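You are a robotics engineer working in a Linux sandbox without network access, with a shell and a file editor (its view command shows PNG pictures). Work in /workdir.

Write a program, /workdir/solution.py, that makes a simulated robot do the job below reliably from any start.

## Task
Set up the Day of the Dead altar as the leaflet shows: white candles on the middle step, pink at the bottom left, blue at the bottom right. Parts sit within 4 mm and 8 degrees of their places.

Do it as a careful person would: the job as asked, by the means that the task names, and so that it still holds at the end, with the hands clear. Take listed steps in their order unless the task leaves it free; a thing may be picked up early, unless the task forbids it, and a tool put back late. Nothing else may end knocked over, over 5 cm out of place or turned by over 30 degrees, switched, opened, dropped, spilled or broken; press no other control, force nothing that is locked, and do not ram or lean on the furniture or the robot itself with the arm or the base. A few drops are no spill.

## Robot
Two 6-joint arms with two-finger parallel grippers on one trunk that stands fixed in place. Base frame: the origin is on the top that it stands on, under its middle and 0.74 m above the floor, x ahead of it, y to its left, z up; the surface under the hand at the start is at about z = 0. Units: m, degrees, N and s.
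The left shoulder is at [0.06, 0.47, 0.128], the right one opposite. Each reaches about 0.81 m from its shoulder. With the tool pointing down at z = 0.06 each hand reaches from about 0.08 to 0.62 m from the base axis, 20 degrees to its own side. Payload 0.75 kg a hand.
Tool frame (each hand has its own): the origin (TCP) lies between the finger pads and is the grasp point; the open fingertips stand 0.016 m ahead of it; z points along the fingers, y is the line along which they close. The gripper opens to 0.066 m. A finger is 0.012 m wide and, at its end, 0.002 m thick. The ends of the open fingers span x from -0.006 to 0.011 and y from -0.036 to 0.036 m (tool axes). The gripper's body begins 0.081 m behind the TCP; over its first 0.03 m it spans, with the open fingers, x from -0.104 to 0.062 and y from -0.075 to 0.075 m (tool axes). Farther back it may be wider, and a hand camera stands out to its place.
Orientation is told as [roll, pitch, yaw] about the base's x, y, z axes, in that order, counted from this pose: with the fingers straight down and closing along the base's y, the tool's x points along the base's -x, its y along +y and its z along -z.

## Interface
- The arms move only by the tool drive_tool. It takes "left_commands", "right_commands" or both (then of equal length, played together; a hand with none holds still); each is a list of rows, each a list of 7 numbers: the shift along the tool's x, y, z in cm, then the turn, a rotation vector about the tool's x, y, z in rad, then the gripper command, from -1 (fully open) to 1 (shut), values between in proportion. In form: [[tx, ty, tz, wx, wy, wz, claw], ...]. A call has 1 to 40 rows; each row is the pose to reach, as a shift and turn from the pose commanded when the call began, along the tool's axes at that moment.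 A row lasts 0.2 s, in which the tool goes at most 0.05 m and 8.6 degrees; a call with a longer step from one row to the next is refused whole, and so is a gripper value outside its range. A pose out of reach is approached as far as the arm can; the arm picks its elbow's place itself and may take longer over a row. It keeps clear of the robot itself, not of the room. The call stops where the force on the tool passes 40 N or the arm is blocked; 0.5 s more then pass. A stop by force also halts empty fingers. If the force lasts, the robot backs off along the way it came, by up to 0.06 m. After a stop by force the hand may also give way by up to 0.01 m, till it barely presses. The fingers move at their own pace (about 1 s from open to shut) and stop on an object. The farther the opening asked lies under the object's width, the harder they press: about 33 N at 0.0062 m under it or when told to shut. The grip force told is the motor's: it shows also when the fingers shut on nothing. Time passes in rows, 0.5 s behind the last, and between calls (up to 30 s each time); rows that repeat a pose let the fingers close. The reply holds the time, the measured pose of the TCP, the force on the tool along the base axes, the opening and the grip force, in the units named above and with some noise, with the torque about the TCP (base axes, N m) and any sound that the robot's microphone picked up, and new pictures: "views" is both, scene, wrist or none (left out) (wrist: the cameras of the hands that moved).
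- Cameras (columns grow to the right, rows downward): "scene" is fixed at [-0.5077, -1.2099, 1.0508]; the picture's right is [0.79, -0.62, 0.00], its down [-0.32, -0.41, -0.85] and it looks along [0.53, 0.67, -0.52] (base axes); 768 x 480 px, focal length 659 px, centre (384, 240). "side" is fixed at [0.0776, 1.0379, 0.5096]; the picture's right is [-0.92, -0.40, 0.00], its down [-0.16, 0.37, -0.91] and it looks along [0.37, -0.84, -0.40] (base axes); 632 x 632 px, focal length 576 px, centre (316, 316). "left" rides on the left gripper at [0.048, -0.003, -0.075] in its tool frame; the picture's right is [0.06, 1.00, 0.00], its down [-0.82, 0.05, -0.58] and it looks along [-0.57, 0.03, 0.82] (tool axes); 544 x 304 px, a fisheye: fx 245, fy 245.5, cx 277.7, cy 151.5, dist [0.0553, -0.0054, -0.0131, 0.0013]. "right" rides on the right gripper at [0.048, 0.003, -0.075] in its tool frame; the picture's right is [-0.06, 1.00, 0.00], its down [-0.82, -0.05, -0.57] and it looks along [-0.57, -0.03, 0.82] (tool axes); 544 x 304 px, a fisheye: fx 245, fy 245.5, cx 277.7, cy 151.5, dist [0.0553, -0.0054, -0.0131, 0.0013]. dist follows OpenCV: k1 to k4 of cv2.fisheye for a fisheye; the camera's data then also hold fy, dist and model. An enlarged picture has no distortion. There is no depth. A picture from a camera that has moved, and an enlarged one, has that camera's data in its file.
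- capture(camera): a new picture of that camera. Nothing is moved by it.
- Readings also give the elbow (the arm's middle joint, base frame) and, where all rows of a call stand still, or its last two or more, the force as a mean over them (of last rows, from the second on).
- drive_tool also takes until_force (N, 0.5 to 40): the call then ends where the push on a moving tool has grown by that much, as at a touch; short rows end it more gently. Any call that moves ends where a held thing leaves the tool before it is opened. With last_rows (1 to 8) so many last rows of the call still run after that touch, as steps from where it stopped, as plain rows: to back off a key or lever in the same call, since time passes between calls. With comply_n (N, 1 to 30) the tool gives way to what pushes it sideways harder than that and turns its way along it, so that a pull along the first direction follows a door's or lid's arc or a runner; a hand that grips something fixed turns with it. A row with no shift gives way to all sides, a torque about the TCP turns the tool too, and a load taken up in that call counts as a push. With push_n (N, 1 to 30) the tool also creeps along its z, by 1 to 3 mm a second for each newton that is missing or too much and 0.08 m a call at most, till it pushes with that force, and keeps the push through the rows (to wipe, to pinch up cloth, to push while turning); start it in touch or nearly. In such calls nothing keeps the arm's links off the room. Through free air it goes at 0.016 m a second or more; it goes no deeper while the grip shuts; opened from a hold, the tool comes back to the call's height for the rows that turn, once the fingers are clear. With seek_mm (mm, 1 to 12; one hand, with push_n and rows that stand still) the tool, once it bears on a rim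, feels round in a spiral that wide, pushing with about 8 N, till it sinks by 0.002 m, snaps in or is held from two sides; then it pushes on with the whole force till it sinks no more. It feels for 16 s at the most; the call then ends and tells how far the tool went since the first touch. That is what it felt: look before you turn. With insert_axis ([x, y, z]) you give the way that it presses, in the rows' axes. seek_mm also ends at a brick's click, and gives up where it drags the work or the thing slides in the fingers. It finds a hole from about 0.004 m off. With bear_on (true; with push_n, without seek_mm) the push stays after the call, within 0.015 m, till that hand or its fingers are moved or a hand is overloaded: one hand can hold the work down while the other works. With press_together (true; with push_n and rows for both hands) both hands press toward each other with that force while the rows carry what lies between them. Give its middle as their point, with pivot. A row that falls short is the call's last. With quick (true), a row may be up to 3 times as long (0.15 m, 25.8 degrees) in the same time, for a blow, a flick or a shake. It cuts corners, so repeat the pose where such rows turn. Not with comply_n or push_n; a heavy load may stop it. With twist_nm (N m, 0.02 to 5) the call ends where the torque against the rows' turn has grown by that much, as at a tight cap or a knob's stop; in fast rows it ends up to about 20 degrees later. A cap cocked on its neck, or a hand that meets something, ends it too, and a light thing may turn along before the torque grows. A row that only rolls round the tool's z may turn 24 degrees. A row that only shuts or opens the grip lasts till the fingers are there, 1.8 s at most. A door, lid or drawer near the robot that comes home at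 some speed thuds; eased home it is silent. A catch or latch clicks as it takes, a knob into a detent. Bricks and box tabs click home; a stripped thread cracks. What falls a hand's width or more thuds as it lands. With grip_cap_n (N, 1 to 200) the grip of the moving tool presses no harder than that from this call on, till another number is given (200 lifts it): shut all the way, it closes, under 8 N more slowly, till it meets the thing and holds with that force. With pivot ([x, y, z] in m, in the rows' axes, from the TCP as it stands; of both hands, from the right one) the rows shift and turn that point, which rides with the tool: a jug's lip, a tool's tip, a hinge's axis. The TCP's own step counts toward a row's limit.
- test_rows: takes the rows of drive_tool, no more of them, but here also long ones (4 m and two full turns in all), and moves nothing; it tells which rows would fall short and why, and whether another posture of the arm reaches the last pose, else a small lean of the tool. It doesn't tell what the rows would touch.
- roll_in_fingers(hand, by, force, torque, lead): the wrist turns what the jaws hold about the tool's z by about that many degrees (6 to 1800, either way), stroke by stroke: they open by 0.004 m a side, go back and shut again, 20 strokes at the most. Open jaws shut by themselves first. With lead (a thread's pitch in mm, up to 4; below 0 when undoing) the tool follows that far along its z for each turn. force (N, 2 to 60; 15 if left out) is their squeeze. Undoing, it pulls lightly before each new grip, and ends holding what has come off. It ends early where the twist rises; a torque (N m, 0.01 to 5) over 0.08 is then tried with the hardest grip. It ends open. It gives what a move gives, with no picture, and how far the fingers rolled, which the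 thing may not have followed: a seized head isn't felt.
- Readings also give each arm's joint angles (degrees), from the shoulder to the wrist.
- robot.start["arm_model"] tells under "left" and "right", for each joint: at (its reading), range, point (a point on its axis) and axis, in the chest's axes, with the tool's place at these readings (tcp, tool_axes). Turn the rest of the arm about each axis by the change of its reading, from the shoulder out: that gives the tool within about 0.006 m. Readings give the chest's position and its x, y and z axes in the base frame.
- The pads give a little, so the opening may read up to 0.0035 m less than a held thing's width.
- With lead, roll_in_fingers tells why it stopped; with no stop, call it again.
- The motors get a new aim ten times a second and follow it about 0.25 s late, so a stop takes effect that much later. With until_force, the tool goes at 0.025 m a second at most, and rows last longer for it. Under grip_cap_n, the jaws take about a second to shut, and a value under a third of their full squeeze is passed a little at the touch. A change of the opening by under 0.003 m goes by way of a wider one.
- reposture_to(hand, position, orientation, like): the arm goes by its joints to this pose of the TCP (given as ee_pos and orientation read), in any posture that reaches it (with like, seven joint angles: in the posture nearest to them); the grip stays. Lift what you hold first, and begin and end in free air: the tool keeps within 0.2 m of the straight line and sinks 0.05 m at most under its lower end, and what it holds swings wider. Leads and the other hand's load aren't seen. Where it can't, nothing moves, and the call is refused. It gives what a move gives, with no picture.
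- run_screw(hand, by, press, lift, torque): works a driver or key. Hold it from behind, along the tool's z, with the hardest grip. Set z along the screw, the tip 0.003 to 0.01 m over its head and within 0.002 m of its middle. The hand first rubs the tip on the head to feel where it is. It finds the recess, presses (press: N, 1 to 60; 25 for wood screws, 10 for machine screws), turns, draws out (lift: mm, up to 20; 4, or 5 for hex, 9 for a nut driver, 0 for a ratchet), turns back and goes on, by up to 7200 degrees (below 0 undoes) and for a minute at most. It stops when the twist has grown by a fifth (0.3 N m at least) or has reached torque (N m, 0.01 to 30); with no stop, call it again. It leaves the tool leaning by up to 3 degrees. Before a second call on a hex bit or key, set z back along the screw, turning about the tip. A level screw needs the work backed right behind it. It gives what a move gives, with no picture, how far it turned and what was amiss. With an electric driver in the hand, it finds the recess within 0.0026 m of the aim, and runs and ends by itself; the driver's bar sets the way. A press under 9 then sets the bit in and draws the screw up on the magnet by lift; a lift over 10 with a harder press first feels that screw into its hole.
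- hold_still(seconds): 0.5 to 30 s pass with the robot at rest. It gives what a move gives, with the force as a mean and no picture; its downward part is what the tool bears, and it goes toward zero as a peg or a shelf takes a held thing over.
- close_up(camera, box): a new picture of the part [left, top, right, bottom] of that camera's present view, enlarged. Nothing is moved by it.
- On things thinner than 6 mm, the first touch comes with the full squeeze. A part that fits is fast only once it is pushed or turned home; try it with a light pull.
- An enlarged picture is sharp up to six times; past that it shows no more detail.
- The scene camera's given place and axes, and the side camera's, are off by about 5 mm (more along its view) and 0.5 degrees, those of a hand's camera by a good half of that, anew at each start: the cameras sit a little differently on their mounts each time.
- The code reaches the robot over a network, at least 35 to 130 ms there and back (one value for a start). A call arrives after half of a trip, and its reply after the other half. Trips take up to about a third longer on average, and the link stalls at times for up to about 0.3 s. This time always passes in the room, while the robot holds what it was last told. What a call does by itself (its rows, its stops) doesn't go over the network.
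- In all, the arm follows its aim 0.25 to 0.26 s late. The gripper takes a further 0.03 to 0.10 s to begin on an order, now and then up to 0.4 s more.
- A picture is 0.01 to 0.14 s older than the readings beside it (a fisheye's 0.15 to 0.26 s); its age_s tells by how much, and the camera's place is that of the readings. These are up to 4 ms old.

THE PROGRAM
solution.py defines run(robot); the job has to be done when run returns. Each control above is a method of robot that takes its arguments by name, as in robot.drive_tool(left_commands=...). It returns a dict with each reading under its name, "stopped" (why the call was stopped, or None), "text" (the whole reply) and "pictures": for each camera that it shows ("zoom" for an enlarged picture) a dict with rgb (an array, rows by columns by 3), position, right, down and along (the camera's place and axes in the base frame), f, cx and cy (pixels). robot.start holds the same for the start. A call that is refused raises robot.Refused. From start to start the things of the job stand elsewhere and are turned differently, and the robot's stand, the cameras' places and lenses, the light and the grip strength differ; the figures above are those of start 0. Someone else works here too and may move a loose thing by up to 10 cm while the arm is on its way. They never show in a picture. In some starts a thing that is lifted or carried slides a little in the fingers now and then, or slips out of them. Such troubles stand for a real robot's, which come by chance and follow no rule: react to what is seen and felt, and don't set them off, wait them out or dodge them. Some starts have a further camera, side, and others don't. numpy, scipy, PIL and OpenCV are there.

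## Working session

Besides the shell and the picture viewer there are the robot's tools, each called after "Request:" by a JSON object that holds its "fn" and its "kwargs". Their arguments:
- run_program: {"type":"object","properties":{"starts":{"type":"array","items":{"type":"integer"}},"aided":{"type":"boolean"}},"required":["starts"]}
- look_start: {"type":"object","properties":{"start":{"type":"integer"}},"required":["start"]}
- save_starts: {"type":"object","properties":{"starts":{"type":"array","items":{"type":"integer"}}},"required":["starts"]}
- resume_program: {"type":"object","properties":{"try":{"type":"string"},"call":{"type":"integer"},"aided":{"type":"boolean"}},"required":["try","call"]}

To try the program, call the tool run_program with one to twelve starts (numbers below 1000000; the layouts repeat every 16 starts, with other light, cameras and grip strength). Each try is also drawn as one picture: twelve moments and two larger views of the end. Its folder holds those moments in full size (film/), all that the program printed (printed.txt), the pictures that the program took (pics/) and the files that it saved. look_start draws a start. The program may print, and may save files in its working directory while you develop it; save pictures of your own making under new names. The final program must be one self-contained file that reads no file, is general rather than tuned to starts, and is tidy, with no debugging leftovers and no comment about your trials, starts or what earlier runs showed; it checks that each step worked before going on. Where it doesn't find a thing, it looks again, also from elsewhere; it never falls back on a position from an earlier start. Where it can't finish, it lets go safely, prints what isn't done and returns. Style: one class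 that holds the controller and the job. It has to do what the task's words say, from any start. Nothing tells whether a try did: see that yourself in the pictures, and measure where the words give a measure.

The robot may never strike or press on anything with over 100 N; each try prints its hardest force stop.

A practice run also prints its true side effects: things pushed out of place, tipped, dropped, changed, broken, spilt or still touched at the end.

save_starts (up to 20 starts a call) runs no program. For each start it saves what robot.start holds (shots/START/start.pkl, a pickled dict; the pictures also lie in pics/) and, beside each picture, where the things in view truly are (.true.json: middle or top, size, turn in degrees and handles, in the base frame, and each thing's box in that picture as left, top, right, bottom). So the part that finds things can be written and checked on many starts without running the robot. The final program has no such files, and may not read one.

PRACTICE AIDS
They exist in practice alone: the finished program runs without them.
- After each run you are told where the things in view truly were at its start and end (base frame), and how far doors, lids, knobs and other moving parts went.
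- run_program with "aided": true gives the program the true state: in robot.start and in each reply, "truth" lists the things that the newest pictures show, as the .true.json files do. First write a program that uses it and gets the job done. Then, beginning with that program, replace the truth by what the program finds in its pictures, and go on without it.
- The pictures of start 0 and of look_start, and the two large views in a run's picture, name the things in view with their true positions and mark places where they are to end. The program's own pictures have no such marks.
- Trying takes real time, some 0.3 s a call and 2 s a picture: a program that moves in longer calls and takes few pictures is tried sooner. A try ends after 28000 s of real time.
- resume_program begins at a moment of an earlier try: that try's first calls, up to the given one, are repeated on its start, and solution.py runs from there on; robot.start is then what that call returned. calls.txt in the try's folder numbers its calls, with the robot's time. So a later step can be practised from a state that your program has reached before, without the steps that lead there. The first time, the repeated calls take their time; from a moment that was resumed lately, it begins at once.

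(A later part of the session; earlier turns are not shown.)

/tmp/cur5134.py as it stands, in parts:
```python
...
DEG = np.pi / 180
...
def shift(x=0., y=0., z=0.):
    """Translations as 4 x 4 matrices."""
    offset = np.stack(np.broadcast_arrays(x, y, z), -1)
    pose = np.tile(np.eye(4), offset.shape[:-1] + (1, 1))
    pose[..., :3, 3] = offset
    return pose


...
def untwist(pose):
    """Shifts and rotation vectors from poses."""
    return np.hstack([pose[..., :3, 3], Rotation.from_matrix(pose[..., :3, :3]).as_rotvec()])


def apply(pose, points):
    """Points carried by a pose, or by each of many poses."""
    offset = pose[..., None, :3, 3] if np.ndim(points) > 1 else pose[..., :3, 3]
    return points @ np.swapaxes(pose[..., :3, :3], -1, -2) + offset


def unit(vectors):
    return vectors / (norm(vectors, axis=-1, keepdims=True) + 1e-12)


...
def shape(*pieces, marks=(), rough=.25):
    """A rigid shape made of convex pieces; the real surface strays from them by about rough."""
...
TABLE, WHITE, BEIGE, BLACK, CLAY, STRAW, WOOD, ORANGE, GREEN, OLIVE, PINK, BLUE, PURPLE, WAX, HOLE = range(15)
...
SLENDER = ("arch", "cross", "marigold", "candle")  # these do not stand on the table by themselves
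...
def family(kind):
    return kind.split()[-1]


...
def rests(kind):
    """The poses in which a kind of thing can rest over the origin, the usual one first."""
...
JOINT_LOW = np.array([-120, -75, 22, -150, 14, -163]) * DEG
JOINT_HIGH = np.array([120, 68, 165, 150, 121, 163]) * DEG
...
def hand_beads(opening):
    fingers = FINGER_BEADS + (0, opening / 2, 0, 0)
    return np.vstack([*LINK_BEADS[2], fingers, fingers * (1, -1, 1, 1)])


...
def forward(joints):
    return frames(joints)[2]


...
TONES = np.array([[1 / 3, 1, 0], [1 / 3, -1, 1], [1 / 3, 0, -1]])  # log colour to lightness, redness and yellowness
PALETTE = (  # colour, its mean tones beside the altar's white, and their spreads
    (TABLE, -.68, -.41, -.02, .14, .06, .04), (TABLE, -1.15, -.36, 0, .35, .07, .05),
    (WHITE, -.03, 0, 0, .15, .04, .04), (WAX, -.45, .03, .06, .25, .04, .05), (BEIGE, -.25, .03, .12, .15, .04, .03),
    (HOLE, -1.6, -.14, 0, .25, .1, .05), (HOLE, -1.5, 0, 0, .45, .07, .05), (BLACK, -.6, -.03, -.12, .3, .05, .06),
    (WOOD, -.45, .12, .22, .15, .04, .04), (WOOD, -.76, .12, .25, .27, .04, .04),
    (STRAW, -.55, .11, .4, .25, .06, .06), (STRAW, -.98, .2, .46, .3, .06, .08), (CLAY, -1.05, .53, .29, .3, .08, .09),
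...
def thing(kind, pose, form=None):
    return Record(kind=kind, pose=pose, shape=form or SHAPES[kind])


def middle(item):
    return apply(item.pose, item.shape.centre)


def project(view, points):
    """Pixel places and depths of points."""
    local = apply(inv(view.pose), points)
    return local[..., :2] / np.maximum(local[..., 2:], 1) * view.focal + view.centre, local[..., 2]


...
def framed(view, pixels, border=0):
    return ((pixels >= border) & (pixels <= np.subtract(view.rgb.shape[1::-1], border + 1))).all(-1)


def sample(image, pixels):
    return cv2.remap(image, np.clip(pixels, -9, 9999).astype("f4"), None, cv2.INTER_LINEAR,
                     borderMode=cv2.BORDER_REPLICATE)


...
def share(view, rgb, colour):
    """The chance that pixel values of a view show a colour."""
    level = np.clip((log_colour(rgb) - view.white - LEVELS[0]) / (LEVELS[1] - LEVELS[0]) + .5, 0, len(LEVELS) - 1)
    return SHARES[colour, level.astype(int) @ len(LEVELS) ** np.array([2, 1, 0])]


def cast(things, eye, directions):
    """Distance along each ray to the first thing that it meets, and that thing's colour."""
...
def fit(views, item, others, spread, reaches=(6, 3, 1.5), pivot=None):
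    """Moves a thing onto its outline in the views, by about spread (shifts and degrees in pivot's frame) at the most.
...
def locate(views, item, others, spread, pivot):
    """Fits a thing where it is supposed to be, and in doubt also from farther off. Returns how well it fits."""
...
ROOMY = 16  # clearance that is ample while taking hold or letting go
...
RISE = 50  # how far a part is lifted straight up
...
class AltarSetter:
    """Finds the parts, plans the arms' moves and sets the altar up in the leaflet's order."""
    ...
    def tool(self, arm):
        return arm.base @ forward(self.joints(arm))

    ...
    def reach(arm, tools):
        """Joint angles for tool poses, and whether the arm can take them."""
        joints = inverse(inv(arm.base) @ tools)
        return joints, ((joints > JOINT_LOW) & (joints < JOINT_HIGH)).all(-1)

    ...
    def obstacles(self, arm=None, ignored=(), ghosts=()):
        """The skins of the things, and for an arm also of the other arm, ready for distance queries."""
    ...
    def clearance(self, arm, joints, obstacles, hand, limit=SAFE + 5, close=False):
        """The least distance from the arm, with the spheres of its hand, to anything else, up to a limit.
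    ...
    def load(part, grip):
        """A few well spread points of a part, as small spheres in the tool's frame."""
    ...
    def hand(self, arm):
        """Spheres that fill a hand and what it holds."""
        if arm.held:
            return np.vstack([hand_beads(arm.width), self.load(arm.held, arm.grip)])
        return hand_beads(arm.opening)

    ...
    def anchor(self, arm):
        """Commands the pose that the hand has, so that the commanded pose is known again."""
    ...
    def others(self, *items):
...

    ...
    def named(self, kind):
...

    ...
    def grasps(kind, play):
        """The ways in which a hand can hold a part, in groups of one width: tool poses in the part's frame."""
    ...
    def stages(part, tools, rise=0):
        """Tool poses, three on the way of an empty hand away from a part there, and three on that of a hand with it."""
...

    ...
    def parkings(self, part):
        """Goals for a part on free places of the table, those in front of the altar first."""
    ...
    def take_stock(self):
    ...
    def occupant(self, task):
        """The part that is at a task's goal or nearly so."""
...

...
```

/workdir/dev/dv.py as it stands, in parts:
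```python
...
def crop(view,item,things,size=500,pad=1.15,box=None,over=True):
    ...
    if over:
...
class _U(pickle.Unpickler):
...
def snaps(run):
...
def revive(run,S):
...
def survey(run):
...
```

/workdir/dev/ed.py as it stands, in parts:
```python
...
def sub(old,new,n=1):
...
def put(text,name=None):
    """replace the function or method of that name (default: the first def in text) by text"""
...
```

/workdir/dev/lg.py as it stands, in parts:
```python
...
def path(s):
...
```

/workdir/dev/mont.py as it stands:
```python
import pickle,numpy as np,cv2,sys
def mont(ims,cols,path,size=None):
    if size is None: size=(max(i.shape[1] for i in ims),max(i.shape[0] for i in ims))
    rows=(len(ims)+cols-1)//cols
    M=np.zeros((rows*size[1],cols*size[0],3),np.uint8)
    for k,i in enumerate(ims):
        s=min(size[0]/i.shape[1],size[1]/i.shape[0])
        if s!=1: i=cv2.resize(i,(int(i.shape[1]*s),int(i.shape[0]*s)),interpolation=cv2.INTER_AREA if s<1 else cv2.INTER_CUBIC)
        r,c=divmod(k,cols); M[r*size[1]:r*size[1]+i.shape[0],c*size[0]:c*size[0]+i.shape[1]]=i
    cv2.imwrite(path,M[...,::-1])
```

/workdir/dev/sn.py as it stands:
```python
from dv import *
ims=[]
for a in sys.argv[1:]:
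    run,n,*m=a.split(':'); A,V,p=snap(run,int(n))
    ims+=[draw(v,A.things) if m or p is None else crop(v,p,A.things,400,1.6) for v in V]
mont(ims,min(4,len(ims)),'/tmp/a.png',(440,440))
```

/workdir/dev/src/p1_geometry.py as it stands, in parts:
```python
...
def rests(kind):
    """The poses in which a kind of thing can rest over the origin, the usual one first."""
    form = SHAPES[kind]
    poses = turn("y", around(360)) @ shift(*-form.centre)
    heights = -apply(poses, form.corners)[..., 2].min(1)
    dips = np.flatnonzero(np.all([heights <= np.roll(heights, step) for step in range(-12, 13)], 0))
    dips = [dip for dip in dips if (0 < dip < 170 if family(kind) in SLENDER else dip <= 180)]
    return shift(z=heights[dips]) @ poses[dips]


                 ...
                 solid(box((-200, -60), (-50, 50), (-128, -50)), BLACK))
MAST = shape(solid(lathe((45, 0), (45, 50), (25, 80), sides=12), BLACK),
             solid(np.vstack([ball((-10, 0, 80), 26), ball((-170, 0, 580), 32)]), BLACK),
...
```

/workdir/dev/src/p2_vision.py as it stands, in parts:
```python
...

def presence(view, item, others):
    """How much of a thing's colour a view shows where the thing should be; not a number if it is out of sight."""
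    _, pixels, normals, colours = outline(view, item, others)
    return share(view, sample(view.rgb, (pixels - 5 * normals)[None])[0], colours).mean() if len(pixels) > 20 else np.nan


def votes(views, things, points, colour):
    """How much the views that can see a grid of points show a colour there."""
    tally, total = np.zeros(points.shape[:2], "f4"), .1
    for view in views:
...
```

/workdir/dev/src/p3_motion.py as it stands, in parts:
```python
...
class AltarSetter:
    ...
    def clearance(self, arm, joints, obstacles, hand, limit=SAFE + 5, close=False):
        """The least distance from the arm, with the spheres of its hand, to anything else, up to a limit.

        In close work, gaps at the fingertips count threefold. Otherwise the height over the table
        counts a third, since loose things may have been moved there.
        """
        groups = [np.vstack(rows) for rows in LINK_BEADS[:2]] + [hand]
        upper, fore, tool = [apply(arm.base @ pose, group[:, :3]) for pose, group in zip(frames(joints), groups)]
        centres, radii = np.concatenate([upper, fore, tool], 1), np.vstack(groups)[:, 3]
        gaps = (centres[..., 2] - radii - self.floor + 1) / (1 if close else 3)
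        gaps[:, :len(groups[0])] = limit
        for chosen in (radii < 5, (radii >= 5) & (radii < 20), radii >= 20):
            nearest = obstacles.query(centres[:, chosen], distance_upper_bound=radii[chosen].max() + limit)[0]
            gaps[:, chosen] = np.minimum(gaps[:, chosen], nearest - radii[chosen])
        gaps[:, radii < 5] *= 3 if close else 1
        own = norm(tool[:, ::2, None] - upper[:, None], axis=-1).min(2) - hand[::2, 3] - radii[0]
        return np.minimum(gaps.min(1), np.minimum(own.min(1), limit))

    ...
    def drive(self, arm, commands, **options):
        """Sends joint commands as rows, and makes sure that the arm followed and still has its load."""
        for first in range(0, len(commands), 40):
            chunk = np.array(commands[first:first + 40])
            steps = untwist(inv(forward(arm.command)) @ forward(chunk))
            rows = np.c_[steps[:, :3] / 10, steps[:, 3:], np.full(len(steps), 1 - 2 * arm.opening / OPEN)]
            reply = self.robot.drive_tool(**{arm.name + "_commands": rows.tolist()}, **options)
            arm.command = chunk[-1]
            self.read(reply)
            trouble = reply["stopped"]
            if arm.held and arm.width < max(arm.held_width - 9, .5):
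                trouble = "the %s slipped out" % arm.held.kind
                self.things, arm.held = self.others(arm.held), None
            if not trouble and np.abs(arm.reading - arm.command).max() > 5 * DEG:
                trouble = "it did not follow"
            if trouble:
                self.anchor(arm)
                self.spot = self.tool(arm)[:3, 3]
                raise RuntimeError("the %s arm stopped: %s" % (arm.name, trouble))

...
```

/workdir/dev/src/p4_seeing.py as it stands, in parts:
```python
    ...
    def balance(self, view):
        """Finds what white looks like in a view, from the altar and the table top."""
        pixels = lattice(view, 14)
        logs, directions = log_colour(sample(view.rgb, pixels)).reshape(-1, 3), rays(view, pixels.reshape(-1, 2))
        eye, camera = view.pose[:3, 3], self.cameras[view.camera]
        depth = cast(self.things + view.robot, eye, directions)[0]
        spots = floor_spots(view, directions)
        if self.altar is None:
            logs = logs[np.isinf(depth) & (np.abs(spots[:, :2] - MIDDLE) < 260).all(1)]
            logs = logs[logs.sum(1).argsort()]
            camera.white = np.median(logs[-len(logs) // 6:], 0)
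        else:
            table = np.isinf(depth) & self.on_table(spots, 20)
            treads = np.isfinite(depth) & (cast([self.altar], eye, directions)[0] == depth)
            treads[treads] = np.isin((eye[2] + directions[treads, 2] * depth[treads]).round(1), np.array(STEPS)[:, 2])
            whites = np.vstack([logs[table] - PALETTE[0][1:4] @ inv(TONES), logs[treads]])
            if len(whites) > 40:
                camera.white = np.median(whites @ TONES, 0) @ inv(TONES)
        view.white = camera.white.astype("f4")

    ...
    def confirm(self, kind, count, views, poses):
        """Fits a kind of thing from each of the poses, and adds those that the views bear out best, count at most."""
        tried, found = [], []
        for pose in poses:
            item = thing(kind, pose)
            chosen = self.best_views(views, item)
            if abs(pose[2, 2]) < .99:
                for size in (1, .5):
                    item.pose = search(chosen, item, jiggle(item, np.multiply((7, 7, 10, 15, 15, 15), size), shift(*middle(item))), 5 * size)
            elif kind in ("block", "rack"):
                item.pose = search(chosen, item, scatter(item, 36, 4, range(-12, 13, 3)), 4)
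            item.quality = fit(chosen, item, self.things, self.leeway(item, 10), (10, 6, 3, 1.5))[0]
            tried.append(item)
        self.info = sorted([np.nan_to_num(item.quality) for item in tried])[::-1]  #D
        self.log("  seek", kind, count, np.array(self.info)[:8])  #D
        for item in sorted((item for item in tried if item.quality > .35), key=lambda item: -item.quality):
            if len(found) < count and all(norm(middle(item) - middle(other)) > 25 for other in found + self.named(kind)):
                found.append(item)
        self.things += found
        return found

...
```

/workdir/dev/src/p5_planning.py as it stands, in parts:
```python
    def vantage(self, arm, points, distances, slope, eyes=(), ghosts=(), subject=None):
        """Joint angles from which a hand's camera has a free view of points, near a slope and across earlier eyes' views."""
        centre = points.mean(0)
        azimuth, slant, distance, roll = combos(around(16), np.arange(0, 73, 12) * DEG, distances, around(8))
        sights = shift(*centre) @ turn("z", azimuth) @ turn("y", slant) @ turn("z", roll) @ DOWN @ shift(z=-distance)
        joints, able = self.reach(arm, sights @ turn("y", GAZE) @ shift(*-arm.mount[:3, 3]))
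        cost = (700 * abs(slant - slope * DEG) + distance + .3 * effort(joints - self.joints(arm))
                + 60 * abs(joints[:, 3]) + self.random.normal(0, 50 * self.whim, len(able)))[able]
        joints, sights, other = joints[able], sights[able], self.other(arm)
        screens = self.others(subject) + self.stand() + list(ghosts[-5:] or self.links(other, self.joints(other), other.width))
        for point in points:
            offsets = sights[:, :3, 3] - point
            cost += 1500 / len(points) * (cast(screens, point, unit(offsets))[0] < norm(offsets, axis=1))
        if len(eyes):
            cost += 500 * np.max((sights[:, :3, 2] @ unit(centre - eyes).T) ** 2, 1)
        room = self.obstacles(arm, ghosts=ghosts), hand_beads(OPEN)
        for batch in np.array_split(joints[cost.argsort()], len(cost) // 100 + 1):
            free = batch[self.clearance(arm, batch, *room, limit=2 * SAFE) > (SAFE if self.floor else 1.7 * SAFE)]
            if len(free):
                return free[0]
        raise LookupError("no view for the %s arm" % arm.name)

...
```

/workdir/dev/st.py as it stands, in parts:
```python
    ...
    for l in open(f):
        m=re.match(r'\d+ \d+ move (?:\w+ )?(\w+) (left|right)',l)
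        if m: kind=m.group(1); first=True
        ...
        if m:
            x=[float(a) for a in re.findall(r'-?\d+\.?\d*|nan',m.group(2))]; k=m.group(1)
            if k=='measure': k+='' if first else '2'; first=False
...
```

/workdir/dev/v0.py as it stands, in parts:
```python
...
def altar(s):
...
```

View /tmp/a.png

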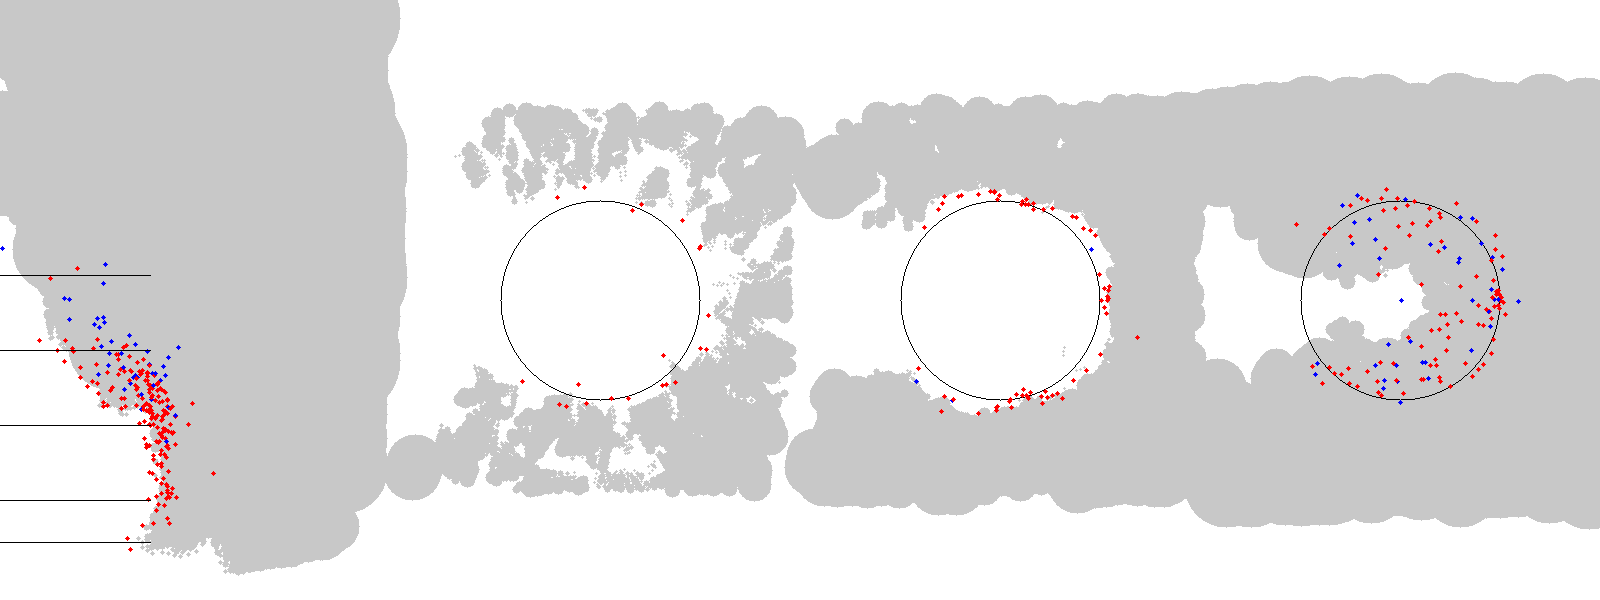

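```bash
cd /workdir/dev; cat > /tmp/b2.py <<'E'
import sys,re; sys.path.insert(0,'/workdir/dev')
from dv import *
B,F=pickle.load(open('/tmp/BF.pkl','rb'))
L=lg.load('014_24',False); X=[]
for n in (155,170,184,233,248):
    name,kw,r=L[n] if 'meet' in L[n][2]['text'] else L[n+1]; h='left' if 'left_commands' in kw else 'right'
    print(n,r['text'][:170],r[h+'_joint angles']); j=np.delete(r[h+'_joint angles'],2)*[-1,1,1,-1,1,-1]*DEG; X.append(j)
X=np.array(X); H=hand_beads(66); P=apply(forward(X),H[:,:3]); d=norm(P-(0,0,-75),axis=2)-H[:,3]; print(d.min(1),H[d.argmin(1)],forward(X)[:,:3,0])
J=np.vstack([B,F,X]); T=inv(forward(J)); nb=len(B)
def gaps(p):
    Q=apply(T,np.linspace((0,0,p[0]),(0,0,p[1]),6)); out=[]
    for b in p[2:].reshape(-1,6):
        e=np.abs(Q-(b[0],0,b[1]))-np.abs(b[2:5]); out.append((norm(np.maximum(e,0),axis=2)+np.minimum(e.max(2),0)).min(1)-b[5])
    return np.array(out).T
def res(p):
    g=gaps(p).min(1); return np.r_[np.maximum(g[:nb]+.3,0),np.minimum(g[nb:]-.3,0),.05*g[:nb]]
r=np.random.default_rng(0)
for K in (1,2):
    best=min((least_squares(res,np.r_[-128,r.uniform(-100,0),np.c_[r.normal(0,25,K),r.uniform(-200,0,K),r.uniform(10,80,(K,4))].ravel()],loss='soft_l1',max_nfev=60) for _ in range(10)),key=lambda s:s.cost)
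    g=gaps(best.x); print(K,best.cost,best.x.round(),np.percentile(g[:nb].min(1),[0,10,90,100]),np.percentile(g[nb:].min(1),[0,1,5]),np.bincount(g[:nb].argmin(1)),g[-5:].min(1))
E
python /tmp/b2.py
```

```text
155 time: 416.4
left_ee_pos: [0.1691, 0.363, 0.0873]
left_orientation: [-4.0, 41.2, 21.9]
left_wrist_force: [0.9, 0.0, 2.4]
left_wrist_torque: [0.01, 0.15, -0.09]
left_width: [11.3, -10.5, 0.0, 141.5, 24.9, 84.0, 24.1]
170 time: 466.3
left_ee_pos: [0.1686, 0.3625, 0.088]
left_orientation: [-4.1, 41.2, 21.9]
left_wrist_force: [1.4, 0.1, 2.6]
left_wrist_torque: [0.02, 0.15, -0.05]
left_width: [11.4, -10.7, 0.0, 141.6, 25.0, 84.1, 24.2]
184 time: 521.3
left_ee_pos: [0.1307, 0.3407, 0.045]
left_orientation: [-4.3, 31.5, -127.1]
left_wrist_force: [-0.6, -0.6, 2.2]
left_wrist_torque: [0.13, 0.02, 0.06]
left_wid [84.9, -8.1, 0.0, 144.8, -18.1, 71.4, -30.9]
233 time: 653.7
left_ee_pos: [0.0949, -0.1247, 0.2241]
left_orientation: [-40.2, -31.5, -20.1]
left_wrist_force: [-0.2, 6.8, -2.3]
left_wrist_torque: [-0.04, 0.06, -0.03]
lef [64.5, -18.0, 0.0, 157.5, -47.2, 62.9, 96.0]
248 time: 706.6
left_ee_pos: [0.0958, -0.1255, 0.225]
left_orientation: [-40.5, -31.6, -19.9]
left_wrist_force: [0.3, 5.1, -1.4]
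left_wrist_torque: [-0.06, 0.02, -0.01]
left_ [66.9, -19.0, 0.0, 158.2, -47.9, 64.1, 98.4]
[117.45 117.23 108.46 112.65 110.45] [[  7.    34.5   14.5    1.5 ]
 [  7.    34.5   14.5    1.5 ]
 [ 11.29 -37.5   -3.36   3.36]
 [ 52.     0.   -83.    15.  ]
 [ 52.     0.   -83.    15.  ]] [[-0.7  -0.28  0.66]
 [-0.7  -0.28  0.66]
 [ 0.51  0.68  0.52]
 [-0.84  0.12 -0.52]
 [-0.83  0.12 -0.55]]
1 1286.7616249163418 [-129.  -94.   -2.  -91.    0.   31.   59.  146.] [-26.41 -10.78  10.82  45.19] [-21.11 -11.43  -3.55] [225] [ 9.29  9.03 -6.13 24.26 22.3 ]
2 1191.65823612322 [-129.  -95.  -32. -117.   77.   20.  123.   53.   -1. -102.    0.   33.   72.  143.] [-25.67 -11.19  10.02  46.13] [-20.48 -11.36  -3.65] [ 14 211] [ 9.03  8.78 -6.76 25.06 23.1 ]
```

```bash
cd /workdir/dev; cat > /tmp/e.py <<'E'
import sys; sys.path.insert(0,'/workdir/dev')
from ed import *
sub('''        return np.minimum(gaps.min(1), np.minimum(own.min(1), limit))''',
'''        barred = norm(apply(forward(joints - arm.offsets), hand[:, :3]) - KEEP_OUT[:3], axis=-1) - hand[:, 3] - KEEP_OUT[3]
        return np.hstack([gaps, own, 4 * barred[:, hand[:, 3] > 1]]).min(1, initial=limit)''')
sub('''MAST = shape(''','''KEEP_OUT = (0, 0, -75, 119)  # a sphere under the shoulder that the robot does not let its hand enter
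MAST = shape(''')
sub('''            if not trouble and np.abs(arm.reading - arm.command).max() > 5 * DEG:
                trouble = "it did not follow"
            if trouble:
                self.anchor(arm)
''','''            if "out of reach" in reply["text"] or np.abs(arm.reading - arm.command).max() > 5 * DEG:
                trouble = trouble or "it did not follow"
            if trouble:
                self.anchor(arm)
''')
sub('''            whites = np.vstack([logs[table] - PALETTE[0][1:4] @ inv(TONES), logs[treads]])
            if len(whites) > 40:
                camera.white = np.median(whites @ TONES, 0) @ inv(TONES)
''','''            whites = np.vstack([logs[table] @ TONES - PALETTE[0][1:4], logs[treads] @ TONES])
            whites = whites[(np.abs(whites - camera.white @ TONES)[:, 1:] < .18).all(1)]
            if len(whites) > 40:
                camera.white = np.median(whites, 0) @ inv(TONES)
''')
sub('''            cost += 500 * np.max((sights[:, :3, 2] @ unit(centre - eyes).T) ** 2, 1)
''','''            alike = np.max((sights[:, :3, 2] @ unit(centre - eyes).T) ** 2, 1)
            cost += 500 * (alike + alike ** 20)
''')
put('''
def presence(view, item, others):
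    """How much of a thing's colour a view shows where the thing should be; not a number if it is out of sight."""
    points, eye = apply(item.pose, item.shape.skin[::len(item.shape.skin) // 150 + 1]), view.pose[:3, 3]
    pixels, ahead = project(view, points)
    depth, colours = cast([item], eye, unit(points - eye))
    shown = framed(view, pixels, 9) & (ahead > 15) & (depth < cast([*others, *view.robot], eye, unit(points - eye))[0])
    return share(view, sample(view.rgb, pixels[None])[0], colours)[shown].mean() if shown.mean() > .5 else np.nan
''')
E
python /tmp/e.py; cat > /tmp/b3.py <<'E'
import sys; sys.path.insert(0,'/workdir/dev')
from dv import *
B,F=pickle.load(open('/tmp/BF.pkl','rb')); H=hand_beads(66)
for z in (-55,-65,-75,-85):
    d=lambda X:(norm(apply(forward(X),H[:,:3])-(0,0,z),axis=2)-H[:,3]).min(1)
    print(z,np.percentile(d(B),[0,50,90,97,99,100]),np.percentile(d(F),[0,1,5]))
E
python /tmp/b3.py
cat > t5.py <<'E'
from dv import *
for run in sys.argv[1:]:
    A=survey(run); A.robot=Record(note=lambda A,*a:print(a[1][:4],(a[3][max(a[2]-1,0):a[2]+1]*100).astype(int),end=' ')); A.tasks=[]; A.take_stock()
    print('\n',run,A.table.half,[untwist(inv(A.altar.pose)@t.pose)[[0,1,5]]/[1,1,DEG] for t in A.named('leaflet')])
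E
python t5.py 014_17 014_24 014_23 014_27; python tr.py 014_24 014_23 014_27
```

```text
-55 [ 63.48 104.09 115.45 120.18 128.71 143.25] [64.82 73.29 86.62]
-65 [ 70.37 106.16 115.92 123.7  130.7  142.65] [70.39 79.73 91.41]
-75 [ 75.08 108.3  117.53 126.59 137.19 142.28] [74.87 85.21 96.83]
-85 [ 80.03 110.7  120.99 130.68 141.61 147.57] [ 80.33  91.63 102.82]
rack [87 68] arch [64 63] bloc [81 37] leaf [85 34] cros [85  1] pink [93  0] blue [96  0] whit [85  2] plat [93 15] bowl [83 18] vase [81 10] ring [71] mari [82 42] tama [86 19] cand [70 40] 
 014_17 [660. 424.] [array([343.38, 378.83,  -5.76])]
rack [89 60] arch [65 65] bloc [79 38] leaf [97 34] cros [73  0] pink [95  0] blue [91  0] whit [83  1] plat [97 16] bowl [89 25] vase [69 30] ring [75] mari [78 42] tama [87 35] cand [72 36] 
 014_24 [656. 424.] [array([333.22, 358.67,  -1.81])]
rack [80 57] arch [57 57] bloc [88 36] leaf [90 48] cros [89  0] pink [75  4] blue [87  9] whit [86  0] plat [98 14] bowl [82 34] vase [81  0] ring [79] mari [83 42] tama [90 26] cand [70 36] 
 014_23 [656. 428.] [array([351.18, 380.98,  -0.44])]
rack [76 54] arch [61 60] bloc [87 41] leaf [90 40] cros [89  2] pink [93  0] blue [91  0] whit [78  2] plat [98 15] bowl [85 12] vase [88] ring [76] mari [83 41] tama [89] cand [78 28] 
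 014_27 [656. 424.] [array([351.7 , 317.84,   1.36])]
== 014_24
78 paper marigold [ 397. -417.   13.] tilt 80 hand 83
113 paper marigold [ 461. -202.   14.] tilt 80 hand 406
237 paper marigold [ 227. -411.   44.] tilt 82 hand 13
275 paper marigold [ 378. -420.   13.] tilt 80 hand 84
== 014_23
90 paper marigold [ 574. -198.   14.] tilt 80 hand 328
== 014_27
133 paper marigold [ 613. -218.   14.] tilt 80 hand 480
```

```bash
cd /workdir/dev; cat > /tmp/h.py <<'E'
import sys; sys.path.insert(0,'/workdir/dev')
import lg,numpy as np
for run,p in (('014_24',(448,-203)),('014_23',(562,-196)),('014_27',(601,-220)),('010_23',(562,-196)),('014_27',(416,-416))):
    L=lg.load(run,False); out=[]; last=None; t0=0
    for i,(n,kw,r) in enumerate(L):
        t0=r.get('time',t0)
        if n!='close_up': continue
        for t in r.get('truth') or []:
            c=np.array(t['centre'])*1000
            if t['name']=='paper marigold' and np.linalg.norm(c[:2]-p)<40:
                s=str(c[:2].round().astype(int))+str({k:v for k,v in t.items() if k in('turn','yaw','turned')}.values())[12:-1]
                out.append(('%d'%t0)+(s if s!=last else '')); last=s
    print(run,' '.join(out))
E
python /tmp/h.py
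```

```text
014_24 17[ 448 -203][-3.0] 17 23 30 34 39 46 52 57 62 66 68 71 84 88 93 95 97 102 107 112 117 120 122 126 164 186 186 204 204 221 235 235 257 257 271 294[ 461 -202][-7.0] 294 329 329 345 345 365 389 389 400 400 414 429 436 448 465 480 485 499 518 532 532 570 575 587 604 625 625 651 651 669 671 688 705 705 721 724 740 760 760 779 779 790 808 808 823 823 839 854 858 870 885
014_23 17[ 562 -196][176.0] 17 22 28 31 34 42 46 51 56 59 62 65 78 89 95 99 102 108 113 119 124 127 130 133 175 190 190 213 213 225 241[ 574 -198][179.0] 241 263 263 277 295 295 314 314 325 349 349 361 361 374 391 391 408 408 426 443 446 461 478
014_27 18[ 601 -220][-165.0] 18 25 30 33 35 41 48 53 58 61 64 67 80 83 92 94 100 105 110 115 120 124 126 129 171 188 188 204 204 217 232 232 248 248 264 264 282 282 291 315[ 613 -218][-162.0] 315 346 346 360 360 374 396 396 414 414 427 448 448 463 463 475 492 492 507 507 526 544 552 562 579
010_23 19[ 562 -196][176.0] 19 24 31 35 38 48 53 59 65 69 72 75 93 107 114 119 122 130 136 142 148 152 155 158 205 220 220 222 222 242 242 268 268 287 308[ 574 -198][179.0] 308 310 310 330 330 356 356 372 390 390 392 392 400 400 423 475 475 477 477 496 496 521 540 540 543 543 564 564 587 599 614 614 617 617 626 626 637 650 650 653 653 668 668 688 688 701 701 717 717 732 756 756 758 758 770 770 783 795 795 797 797 811 811 822 842 842 844 844 856 856 884 901 901 903 903 929 929 939 954 954 957 957 976 976 987 1008 1008 1011 1011 1023 1023 1035 1048 1048 1050 1050 1074 1074 1092 1105 1105 1107 1107 1131 1131 1148 1165 1165 1167 1167 1177 1177
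014_27 18[ 416 -416][89.0] 18 25 30 33 35 41 48 53 58 61 64 67 80 83 92 94 100 105 110 115 120 124 126 129 171 188 188 204 204 217 232 232 248 248 264 264 282 282 291 315 315 346 346 360 360 374 396 396 414 414 427 448 448 463 463 475
```

```bash
cd /workdir/runs; grep -v "register\|land\|CHECK\|recheck" 014_start24/notes.txt | awk '$2>255 && $2<300' | cut -c1-150; grep -v "register\|land\|CHECK\|recheck" 014_start23/notes.txt | awk '$2>210 && $2<245' | cut -c1-150; cd ../dev; python sn.py 014_23:$(grep "before grasp.*cross" ../runs/014_start23/notes.txt | cut -d' ' -f1):f 014_24:$(grep "before grasp.*cross" ../runs/014_start24/notes.txt | cut -d' ' -f1):f 014_27:$(grep "before grasp.*cross" ../runs/014_start27/notes.txt | cut -d' ' -f1):f;  grep -v "register\|land\|CHECK\|recheck" ../runs/014_start27/notes.txt | awk '$2>280 && $2<320' | cut -c1-150
```

```text
103 257   placed 0.67 [-0.18  0.23  0.07] [ 0.34 -0.04  0.11] [0.67 0.67 0.67 0.68] arch
103 257 move cross right -21.50 [ 327.96 -227.67   83.52] by the other hand
106 271   presence ('cross', 0.96) ('pink candle', 0.92) ('blue candle', 0.72) ('white candle', nan) ('white candle', 0.49) ('marigold', 0.91)
106 271   before grasp 0.93 [-0.47 -0.12 -1.6 ] [-0.79  0.42 -0.8 ] [0.93] cross
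107 275   at grasp [-0.23 -0.5   0.39  0.01  0.12  0.01]
108 277   width 11.00 12
114 294   measure 0.87 [-0.74  0.16  4.9  -0.53 -2.48 -0.37] [0.76 0.87]
115 298   at grasp [-1.09 -0.39  0.54  0.03 -0.31  0.01]
82 213   placed 0.79 [-0.04  0.06 -1.2 ] [0.11 0.09 0.16] [0.79 0.8  0.8  0.8 ] arch
82 213 move cross right -18.88 [ 554.56 -364.11   82.89] to [461.46 -29.22  58.  ] tilt 40.00 open 32
85 226   presence ('cross', 0.9) ('pink candle', nan) ('blue candle', nan) ('white candle', nan) ('white candle', nan)
85 226   before grasp 0.99 [ 1.02  0.44 -0.03] [-0.02  0.36 -0.31] [0.99] cross
86 229   at grasp [ 1.79  0.55  0.93  0.08  0.28 -0.03]
87 231   width 15.00 16
91 241   measure 0.66 [ 0.13  0.03 -1.84 -0.21 -0.26  0.09] [0.66 0.7  0.7  0.7 ]
123 282   placed 0.79 [-0.4   0.43 -1.22] [-0.11  0.02 -0.05] [0.79 0.79 0.79 0.79] arch
123 282 move cross right -21.75 [ 485.54 -236.39   83.07] by the other hand
126 292   presence ('cross', 0.79) ('pink candle', 0.86) ('blue candle', 0.79) ('white candle', nan) ('white candle', 0.57) ('marigold', 0.95)
126 292   before grasp 0.88 [-1.15  0.5  -0.22] [-0.23  0.82 -0.49] [0.88] cross
127 296   at grasp [-1.12 -0.3  -0.51  0.17  0.15 -0.32]
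128 298   width 10.90 12
134 315   measure 0.87 [ 0.11  0.31 -0.39 -0.21 -0.37 -0.36] [0.87]
135 318   at grasp [-0.23  0.62  2.89  0.01  0.01  0.12]
```

View /tmp/a.png

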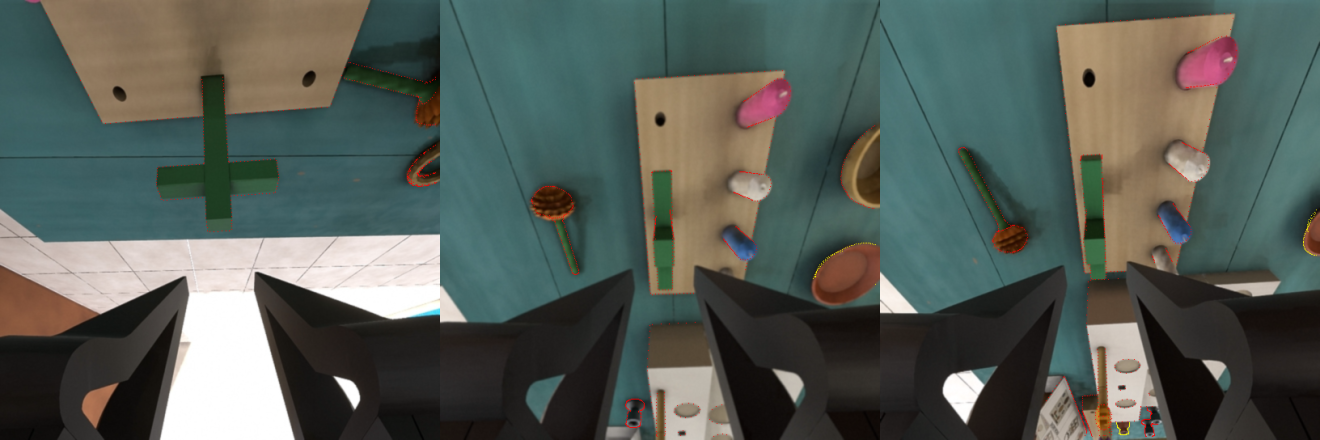

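```bash
cd /workdir/dev; cat >> dv.py <<'E'
def state(run,n):
    st=max((int(p.split('state')[-1][:-4]),p) for p in glob.glob(lg.path(run)+'/state*.pkl') if int(p.split('state')[-1][:-4])<=n)[1]
    A=AltarSetter(Record(start=pickle.load(open('/workdir/shots/0/start.pkl','rb')))); vars(A).update(_U(open(st,'rb')).load()); A.robot=Record(note=lambda A,*a:print(*a)); return A
def explain(A,arm,part,tools,opening,rise,n=3):
    T=tools.reshape(-1,4,4); J=A.reach(arm,A.stages(part,T,rise))[0]; ob=A.obstacles(ignored=[part])
    sp=np.minimum(J-JOINT_LOW,JOINT_HIGH-J)/DEG; ok=sp.min((0,2))>-3; T,J,sp=T[ok],J[:,ok],sp[:,ok]
    if not len(T): return print(arm.name,'unreachable')
    C=np.array([A.clearance(arm,j,ob,hand_beads(opening),ROOMY,close=True) for j in J])
    for i in np.argsort(-np.minimum(sp.min((0,2)),C.min(0)))[:n]: print(arm.name,opening,'at',T[i,:3,3].round(),'z',T[i,:3,2],'y',T[i,:3,1],'spare',sp[:,i].min(0).round(),'clear',C[:,i].round())
E
cat > /tmp/h.py <<'E'
import sys; sys.path.insert(0,'/workdir/dev')
from dv import *
A=state('014_17',245); p=A.named('ring')[0]; t=A.tasks[6]; print(p.pose, rests('ring')[:,2])
for arm in A.arms:
  for g in A.grasps('ring',8): explain(A,arm,p,p.pose@g.tools,g.opening,RISE); explain(A,arm,p,t.goal@g.tools,g.opening,18)
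print([s.goal[:3,3] for s in A.parkings(p)])
print([(x.kind,middle(x).round()) for x in A.things if norm(middle(x)-middle(p))<200])
E
python /tmp/h.py
```

```text
[[ -1.    -0.02  -0.03 312.82]
 [ -0.02   1.    -0.02 295.55]
 [  0.03  -0.02  -1.    16.91]
 [  0.     0.     0.     1.  ]] [[ 0.   0.   1.  -0.3]
 [-0.   0.  -1.  14.7]]
left 20 at [292. 279.  20.] z [-0.03 -0.02 -1.  ] y [ 0.85  0.52 -0.03] spare [ 82.  64.  36. 147.  34. 140.] clear [13. 16. 16. 16. 16. 16. 16.]
left 20 at [297. 275.  20.] z [-0.03 -0.02 -1.  ] y [ 0.69  0.72 -0.03] spare [ 82.  63.  38. 147.  34. 155.] clear [13. 16. 16. 16. 16. 16. 16.]
left 20 at [287. 291.  20.] z [-0.03 -0.02 -1.  ] y [-0.96 -0.28  0.03] spare [ 83.  66.  34. 147.  33.  21.] clear [13. 16. 16. 16. 16. 16. 16.]
left 20 at [269.  -5.  76.] z [ 0.5  -0.23 -0.84] y [-0.01 -0.97  0.26] spare [ 42.  45.  69. 114.  32.  79.] clear [ 7. 16. 16. 16. 16. 16. 16.]
left 20 at [274.  -5.  79.] z [ 0.5  -0.23 -0.84] y [ 0.01  0.97 -0.26] spare [ 42.  45.  69. 115.  33.  63.] clear [ 6. 16. 16. 16. 16. 16. 16.]
left 20 at [250.  15.  78.] z [ 0.    0.17 -0.98] y [ 1.   -0.01 -0.  ] spare [ 51.  30.  25. 146.  17. 141.] clear [ 6. 16. 16. 16. 16. 16. 16.]
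right unreachable
right 20 at [269.  -5.  76.] z [ 0.5  -0.23 -0.84] y [-0.01 -0.97  0.26] spare [ 40.  30.  36. 117.  26.  59.] clear [ 7. 16. 16. 16. 16. 16. 16.]
right 20 at [274.  -5.  79.] z [ 0.5  -0.23 -0.84] y [ 0.01  0.97 -0.26] spare [ 40.  30.  34. 117.  26.  83.] clear [ 6. 16. 16. 16. 16. 16. 16.]
right 20 at [250.  15.  78.] z [ 0.    0.17 -0.98] y [ 1.   -0.01 -0.  ] spare [ 53.  39.  48. 146.  44.   7.] clear [ 6. 16. 16. 16. 16. 16. 16.]
[array([  60. , -100. ,   -0.3]), array([ 60. , 180. ,  -0.3]), array([300. , 280. ,  -0.3]), array([ 220. , -220. ,   -0.3]), array([300. , 400. ,  -0.3]), array([ 60. , 300. ,  -0.3]), array([  60. , -300. ,   -0.3]), array([ 340. , -200. ,   -0.3])]
[('rack', array([416., 343.,  21.])), ('tamal', array([202., 225.,  11.])), ('candlestick', array([134., 267.,  23.])), ('candlestick', array([198., 366.,  23.])), ('ring', array([313., 295.,   9.]))]
```

```bash
cd /workdir/dev; cat > /tmp/e.py <<'E'
import sys; sys.path.insert(0,'/workdir/dev')
from ed import *
sub('''    dips = [dip for dip in dips if (0 < dip < 170 if family(kind) in SLENDER else dip <= 180)]
''','''    first, last = (1, 170) if family(kind) in SLENDER else (0, 170) if kind in ("ring", "tamal") else (0, 180)
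    dips = dips[(dips >= first) & (dips <= last)]
''')
sub('''        for item in sorted((item for item in tried if item.quality > .35), key=lambda item: -item.quality):
''','''        tried = [item for item in tried if item.quality > .35]
        for item in sorted(tried, key=lambda item: -item.quality - .1 * (item.pose[2, 2] > .99)):
''')
sub('''                self.anchor(arm)
                self.spot = self.tool(arm)[:3, 3]
''','''                self.anchor(arm)
                self.spot = self.tool(arm)[:3, 3]
''')
E
python /tmp/e.py; sed -i "s/k=m.group(1)$/k=m.group(1); x=x[:7]/; s/ move (?:/ (?:move|deliver) (?:/" st.py; python st.py 014; cd ../runs; cat 014_start2[347]/notes.txt | grep "dipped\|placed\|lowered" | awk '/placed/{print s,"|",$4,$NF; s=""} /dipped/{s=s" "$4} /lowered/{s=s" L"}' | sort -t'|' -k2.7 | awk -F'|' '{split($2,a," "); r[a[2]]=r[a[2]] $1 ";"} END{for(k in r) print k,r[k]}'; cat 014_start2[347]/notes.txt | grep -c " land"; cat 014_start2[347]/notes.txt | grep -c " dipped"
```

```text
cross 6 q 88/93 66/84 88/90 w 10.9 15.0 pre [1.1 1.  1.6] inhand [0.7 0.3 4.9 1.2 2.5 0.5] placed z [-0.5 -0.4  0. ] xy/tilt [0.6 0.8 0.2 0.3]
vase 8 q 64/96 49/72 69/88 w 38.6 44.0 pre [1.  1.6 0.4] inhand [ 1.5  0.2 12.9  0.5  1.4  0.6] placed z [-0.2 -0.   0.2] xy/tilt [1.6 1.2 1.5 0.4]
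marigold 10 q 80/88 62/77 52/65 w 7.4 8.0 pre [12.5  6.4  6. ] inhand [ 3.6  1.3  7.2  7.5 33.5  2.3] placed z [-1.2 -0.1  0.6] xy/tilt [2.1 2.3 0.7 0.7]
candlestick 16 q 85/93 61/88 76/83 w 28.1 29.1 pre [1.  0.8 0.1] inhand [1.  0.2 1.6 0.9 3.  0.3] placed z [-1.   0.   0.9] xy/tilt [1.3 2.1 4.1 2.8]
candle 16 q 80/94 57/80 45/77 w 16.4 16.8 pre [2.7 5.4 1.7] inhand [1.9 0.3 2.4 1.  7.7 0.4] placed z [0.3 0.7 0.9] xy/tilt [1.3 1.6 1.1 0.5]
plate 5 q 90/96 83/88 79/94 w 2.0 2.3 pre [0.5 0.7 0.2] inhand [1.9 0.7 1.5 0.9 1.8 1.3] placed z [-0.8  0.2  0.3] xy/tilt [1.3 1.6 1.  0.3]
tamal 5 q 90/97 74/79 88/94 w 32.2 59.3 pre [1.1 0.8 0.1] inhand [ 1.1  0.8  1.1  2.5 14.7  1.9] placed z [-0.9 -0.1  0.4] xy/tilt [1.  2.7 0.4 0.2]
arch 3 q 70/77 73/79 67/79 w 8.2 9.7 pre [0.4 1.  0.5] inhand [0.3 0.3 0.3 0.6 0.8 0.6] placed z [-1.2 -1.2  0.1] xy/tilt [0.4 0.4 0.3 0.1]
ring 3 q 75/91 74/78 84/87 w 10.9 11.3 pre [0.3 0.8 0.1] inhand [3.6 1.2 1.3 0.4 4.4 0.6] placed z [1.6 1.6 1.7] xy/tilt [1.1 0.4 0.2 0.5]
bowl 3 q 78/97 83/84 89/93 w 3.0 3.9 pre [0.3 0.5 0.2] inhand [0.7 1.2 1.  2.  0.7 0.5] placed z [-0.1 -0.1  0.1] xy/tilt [0.9 1.1 0.9 0.8]
cross  -7.54 L ; -8.72 L ; -9.10 L ;
plate  -1.84 ; -2.25 ; -2.91 ; -3.55 ;
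ring  -1.76 ; -2.06 ; -3.90 ;
vase  -2.48 ; -2.65 ; -2.73 ; -2.91 ; -4.05 ;
candlestick  -1.02 ; -1.18 ; -1.47 ; -1.47 ; -1.58 ; -1.98 ; -1.98 ; -2.00 ; -2.07 ; -2.75 ; -3.17 ; -4.45 ;
candle  -10.16 L ; -11.69 L ; -15.70 L ; -5.19 L ; -6.05 L ; -6.86 L ; -7.15 L ; -7.58 L ; -7.72 L ; -8.78 L ; -8.87 L ; -9.85 L ;
arch  -1.62 -1.62 -3.10 L ; -7.03 L ; -9.74 L ;
marigold  -1.73 -2.57 ; -3.36 ; -5.25 L ; -6.07 L ; -6.44 L ; -6.58 L ; -9.23 L ; -9.82 L ;
bowl  -4.78 ; -5.73 ; -5.94 ;
tamal  -4.32 ; -5.25 ; -5.72 ; -5.78 ;
295
60
```

```bash
cd /workdir/runs; for s in 17 23 24 27; do sed -n '/CHECKPOINT final/,$p' 014_start$s/notes.txt | grep recheck | awk '{printf "%s:%s ", substr($(NF-1),1,1) substr($NF,1,3) length($NF), $4} END{print ""}'; done; cat 014_start2[347]/notes.txt | grep -o "('[a-z ]*', 0\.[0-4][0-9]*)" | sort | uniq -c | tr '\n' ' '; grep "before grasp.*candle$" 014_*/notes.txt | sort -k5 | head -3;  cat 014_start2[347]/notes.txt | grep register | awk '$5<.6 || $5=="nan"' | wc -l;  cat 014_start2[347]/notes.txt | grep -c register
```

```text
0cro5:0.76 pcan6:0.99 bcan6:0.98 wcan6:0.38 wcan6:0.67 [pla5:0.89 0vas4:0.83 0vas4:0.77 [mar8:0.85 0mar8:0.80 [tam5:0.84 0can11:0.76 0can11:0.63 [can11:0.83 [can11:0.82 
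0arc4:0.67 0cro5:0.80 pcan6:0.99 bcan6:0.99 wcan6:0.69 wcan6:0.48 [pla5:0.92 [bow4:0.88 0vas4:0.79 ]vas4:0.79 0rin4:0.73 0mar8:0.78 0mar8:0.74 [tam5:0.92 [can11:0.87 ]can11:0.73 0can11:0.79 0can11:0.74 
0arc4:0.64 0cro5:0.70 pcan6:0.96 bcan6:0.97 wcan6:0.69 wcan6:0.43 [pla5:0.89 [bow4:0.84 0vas4:0.72 [vas4:0.82 0rin4:0.76 0mar8:0.65 0mar8:0.60 [tam5:0.91 [can11:0.82 0can11:0.75 0can11:0.59 0can11:0.79 
0arc4:0.67 [cro5:0.81 pcan6:0.98 bcan6:0.98 wcan6:0.63 wcan6:0.56 [pla5:0.85 0bow4:0.74 0vas4:0.76 0vas4:0.70 0rin4:0.71 [mar8:0.88 [mar8:0.80 [tam5:0.93 ]can11:0.77 0can11:0.75 0can11:0.78 0can11:0.64 
      1 ('marigold', 0.17)       1 ('marigold', 0.21)       1 ('marigold', 0.28)       1 ('white candle', 0.48)       1 ('white candle', 0.49) 014_start23/notes.txt:371 920   before grasp 0.80 [ 0.   -0.26 -0.15] [ 0.09 -0.3  -0.01] [0.8] blue candle
014_start24/notes.txt:475 1264   before grasp 0.84 [-0.93  0.31  0.47] [-0.03  0.02  0.16] [0.84] white candle
014_start17/notes.txt:416 1230   before grasp 0.86 [ 0.04  0.15 -0.05] [ 0.19  0.16 -0.02] [0.86] blue candle
63
295
```

```bash
cd /workdir/dev; cat > /tmp/h.py <<'E'
import sys; sys.path.insert(0,'/workdir/dev')
from dv import *
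R={}
for run in ('014_23','014_24','014_27'):
    T=state(run,100).tasks
    for S in snaps(run):
        if 'placed' not in S['words'][0]: continue
        A,V,p=revive(run,S)
        for t in T:
            if A.occupant(t) or (t.base and not A.occupant(t.base)) or t.kind=='arch' or (t.kind!='white candle' and np.random.rand()<.6): continue
            it=thing(t.kind,t.goal); q=locate(V,it,A.things,(1.5,1.5,1.5,1.5,1.5,2),shift(*middle(it)))
            R.setdefault(t.kind,[]).append((round(float(np.nan_to_num(q)),2),int(norm(middle(it)-apply(t.goal,it.shape.centre)))))
for k,v in R.items(): print(k,len(v),sorted(v)[::-1][:6])
E
python /tmp/h.py
```

```text
ring 9 [(0.21, 16), (0.0, 0), (0.0, 0), (0.0, 0), (0.0, 0), (0.0, 0)]
candlestick 55 [(0.76, 2), (0.67, 8), (0.61, 16), (0.58, 19), (0.54, 27), (0.53, 20)]
plate 28 [(0.0, 0), (0.0, 0), (0.0, 0), (0.0, 0), (0.0, 0), (0.0, 0)]
vase 7 [(0.1, 18), (0.04, 0), (0.0, 0), (0.0, 0), (0.0, 0), (0.0, 0)]
marigold 3 [(0.09, 12), (0.08, 0), (0.0, 0)]
white candle 24 [(0.63, 12), (0.42, 26), (0.42, 17), (0.41, 35), (0.39, 32), (0.38, 14)]
pink candle 7 [(0.0, 0), (0.0, 0), (0.0, 0), (0.0, 0), (0.0, 0), (0.0, 0)]
blue candle 7 [(0.0, 0), (0.0, 0), (0.0, 0), (0.0, 0), (0.0, 0), (0.0, 0)]
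tamal 3 [(0.0, 0), (0.0, 0), (0.0, 0)]
cross 2 [(0.0, 0), (0.0, 0)]
bowl 1 [(0.28, 17)]
```

```bash
cd /workdir/dev; cat > /tmp/h.py <<'E'
import sys; sys.path.insert(0,'/workdir/dev')
from dv import *
R={}; ims=[]
def pres(V,it,O,c):
    out=[]
    for view in V:
        points, eye = apply(it.pose, it.shape.skin[::len(it.shape.skin) // 150 + 1]), view.pose[:3, 3]
        pixels, ahead = project(view, points); depth, colours = cast([it], eye, unit(points - eye))
        shown = framed(view, pixels, 9) & (ahead > 15) & (depth < cast([*O, *view.robot], eye, unit(points - eye))[0])
        out+=list(share(view, sample(view.rgb, pixels[None])[0], c)[shown])
    return int(np.mean(out or [0])*100)
for run in ('014_23','014_24','014_27'):
    T=state(run,100).tasks
    for S in snaps(run):
        if 'placed' not in S['words'][0]: continue
        A,V,p=revive(run,S)
        for t in T:
            if (t.base and not A.occupant(t.base)) or t.kind not in('white candle','candlestick'): continue
            o=A.occupant(t); O=A.others(o)
            it=thing(t.kind,t.goal); q=fit(V,it,O,np.array((1.5,1.5,1.5,1.5,1.5,2))*2.5,(8,3,1.5,1),shift(*middle(it)))[0]
            if q==q: R.setdefault((t.kind,bool(o)),[]).append((int(q*100),pres(V,it,O,it.shape.colours[0]),pres(V,it,O,HOLE)))
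            if (q>.5 and not o or q<.45 and o) and len(ims)<16: ims+=[crop(v,it,O,250,1.5) for v in V]
for k,v in R.items(): print(k,len(v),sorted(v,reverse=not k[1])[:9],np.percentile(v,[0,10,50,90,100],axis=0).T[1:].astype(int).tolist())
mont(ims,6,'/tmp/a.png')
E
python /tmp/h.py
```

```text
('candlestick', False) 67 [(75, 27, 3), (67, 17, 0), (60, 26, 7), (55, 25, 1), (54, 15, 0), (52, 15, 0), (49, 18, 0), (48, 18, 0), (45, 24, 1)] [[0, 13, 17, 25, 39], [0, 0, 0, 2, 21]]
('candlestick', True) 91 [(54, 72, 53), (55, 70, 47), (56, 83, 65), (57, 69, 37), (61, 80, 60), (63, 61, 31), (65, 74, 52), (65, 78, 57), (68, 81, 59)] [[42, 65, 77, 84, 90], [15, 41, 56, 68, 79]]
('white candle', False) 16 [(37, 40, 23), (28, 27, 32), (25, 57, 7), (25, 38, 34), (24, 42, 30), (22, 39, 17), (22, 34, 19), (19, 32, 29), (17, 50, 32)] [[1, 15, 34, 50, 57], [0, 4, 22, 33, 43]]
('white candle', True) 29 [(30, 52, 2), (37, 58, 2), (38, 55, 2), (47, 53, 1), (52, 40, 9), (52, 53, 0), (54, 53, 2), (56, 35, 1), (57, 50, 1)] [[35, 45, 54, 59, 68], [0, 1, 2, 4, 9]]
```

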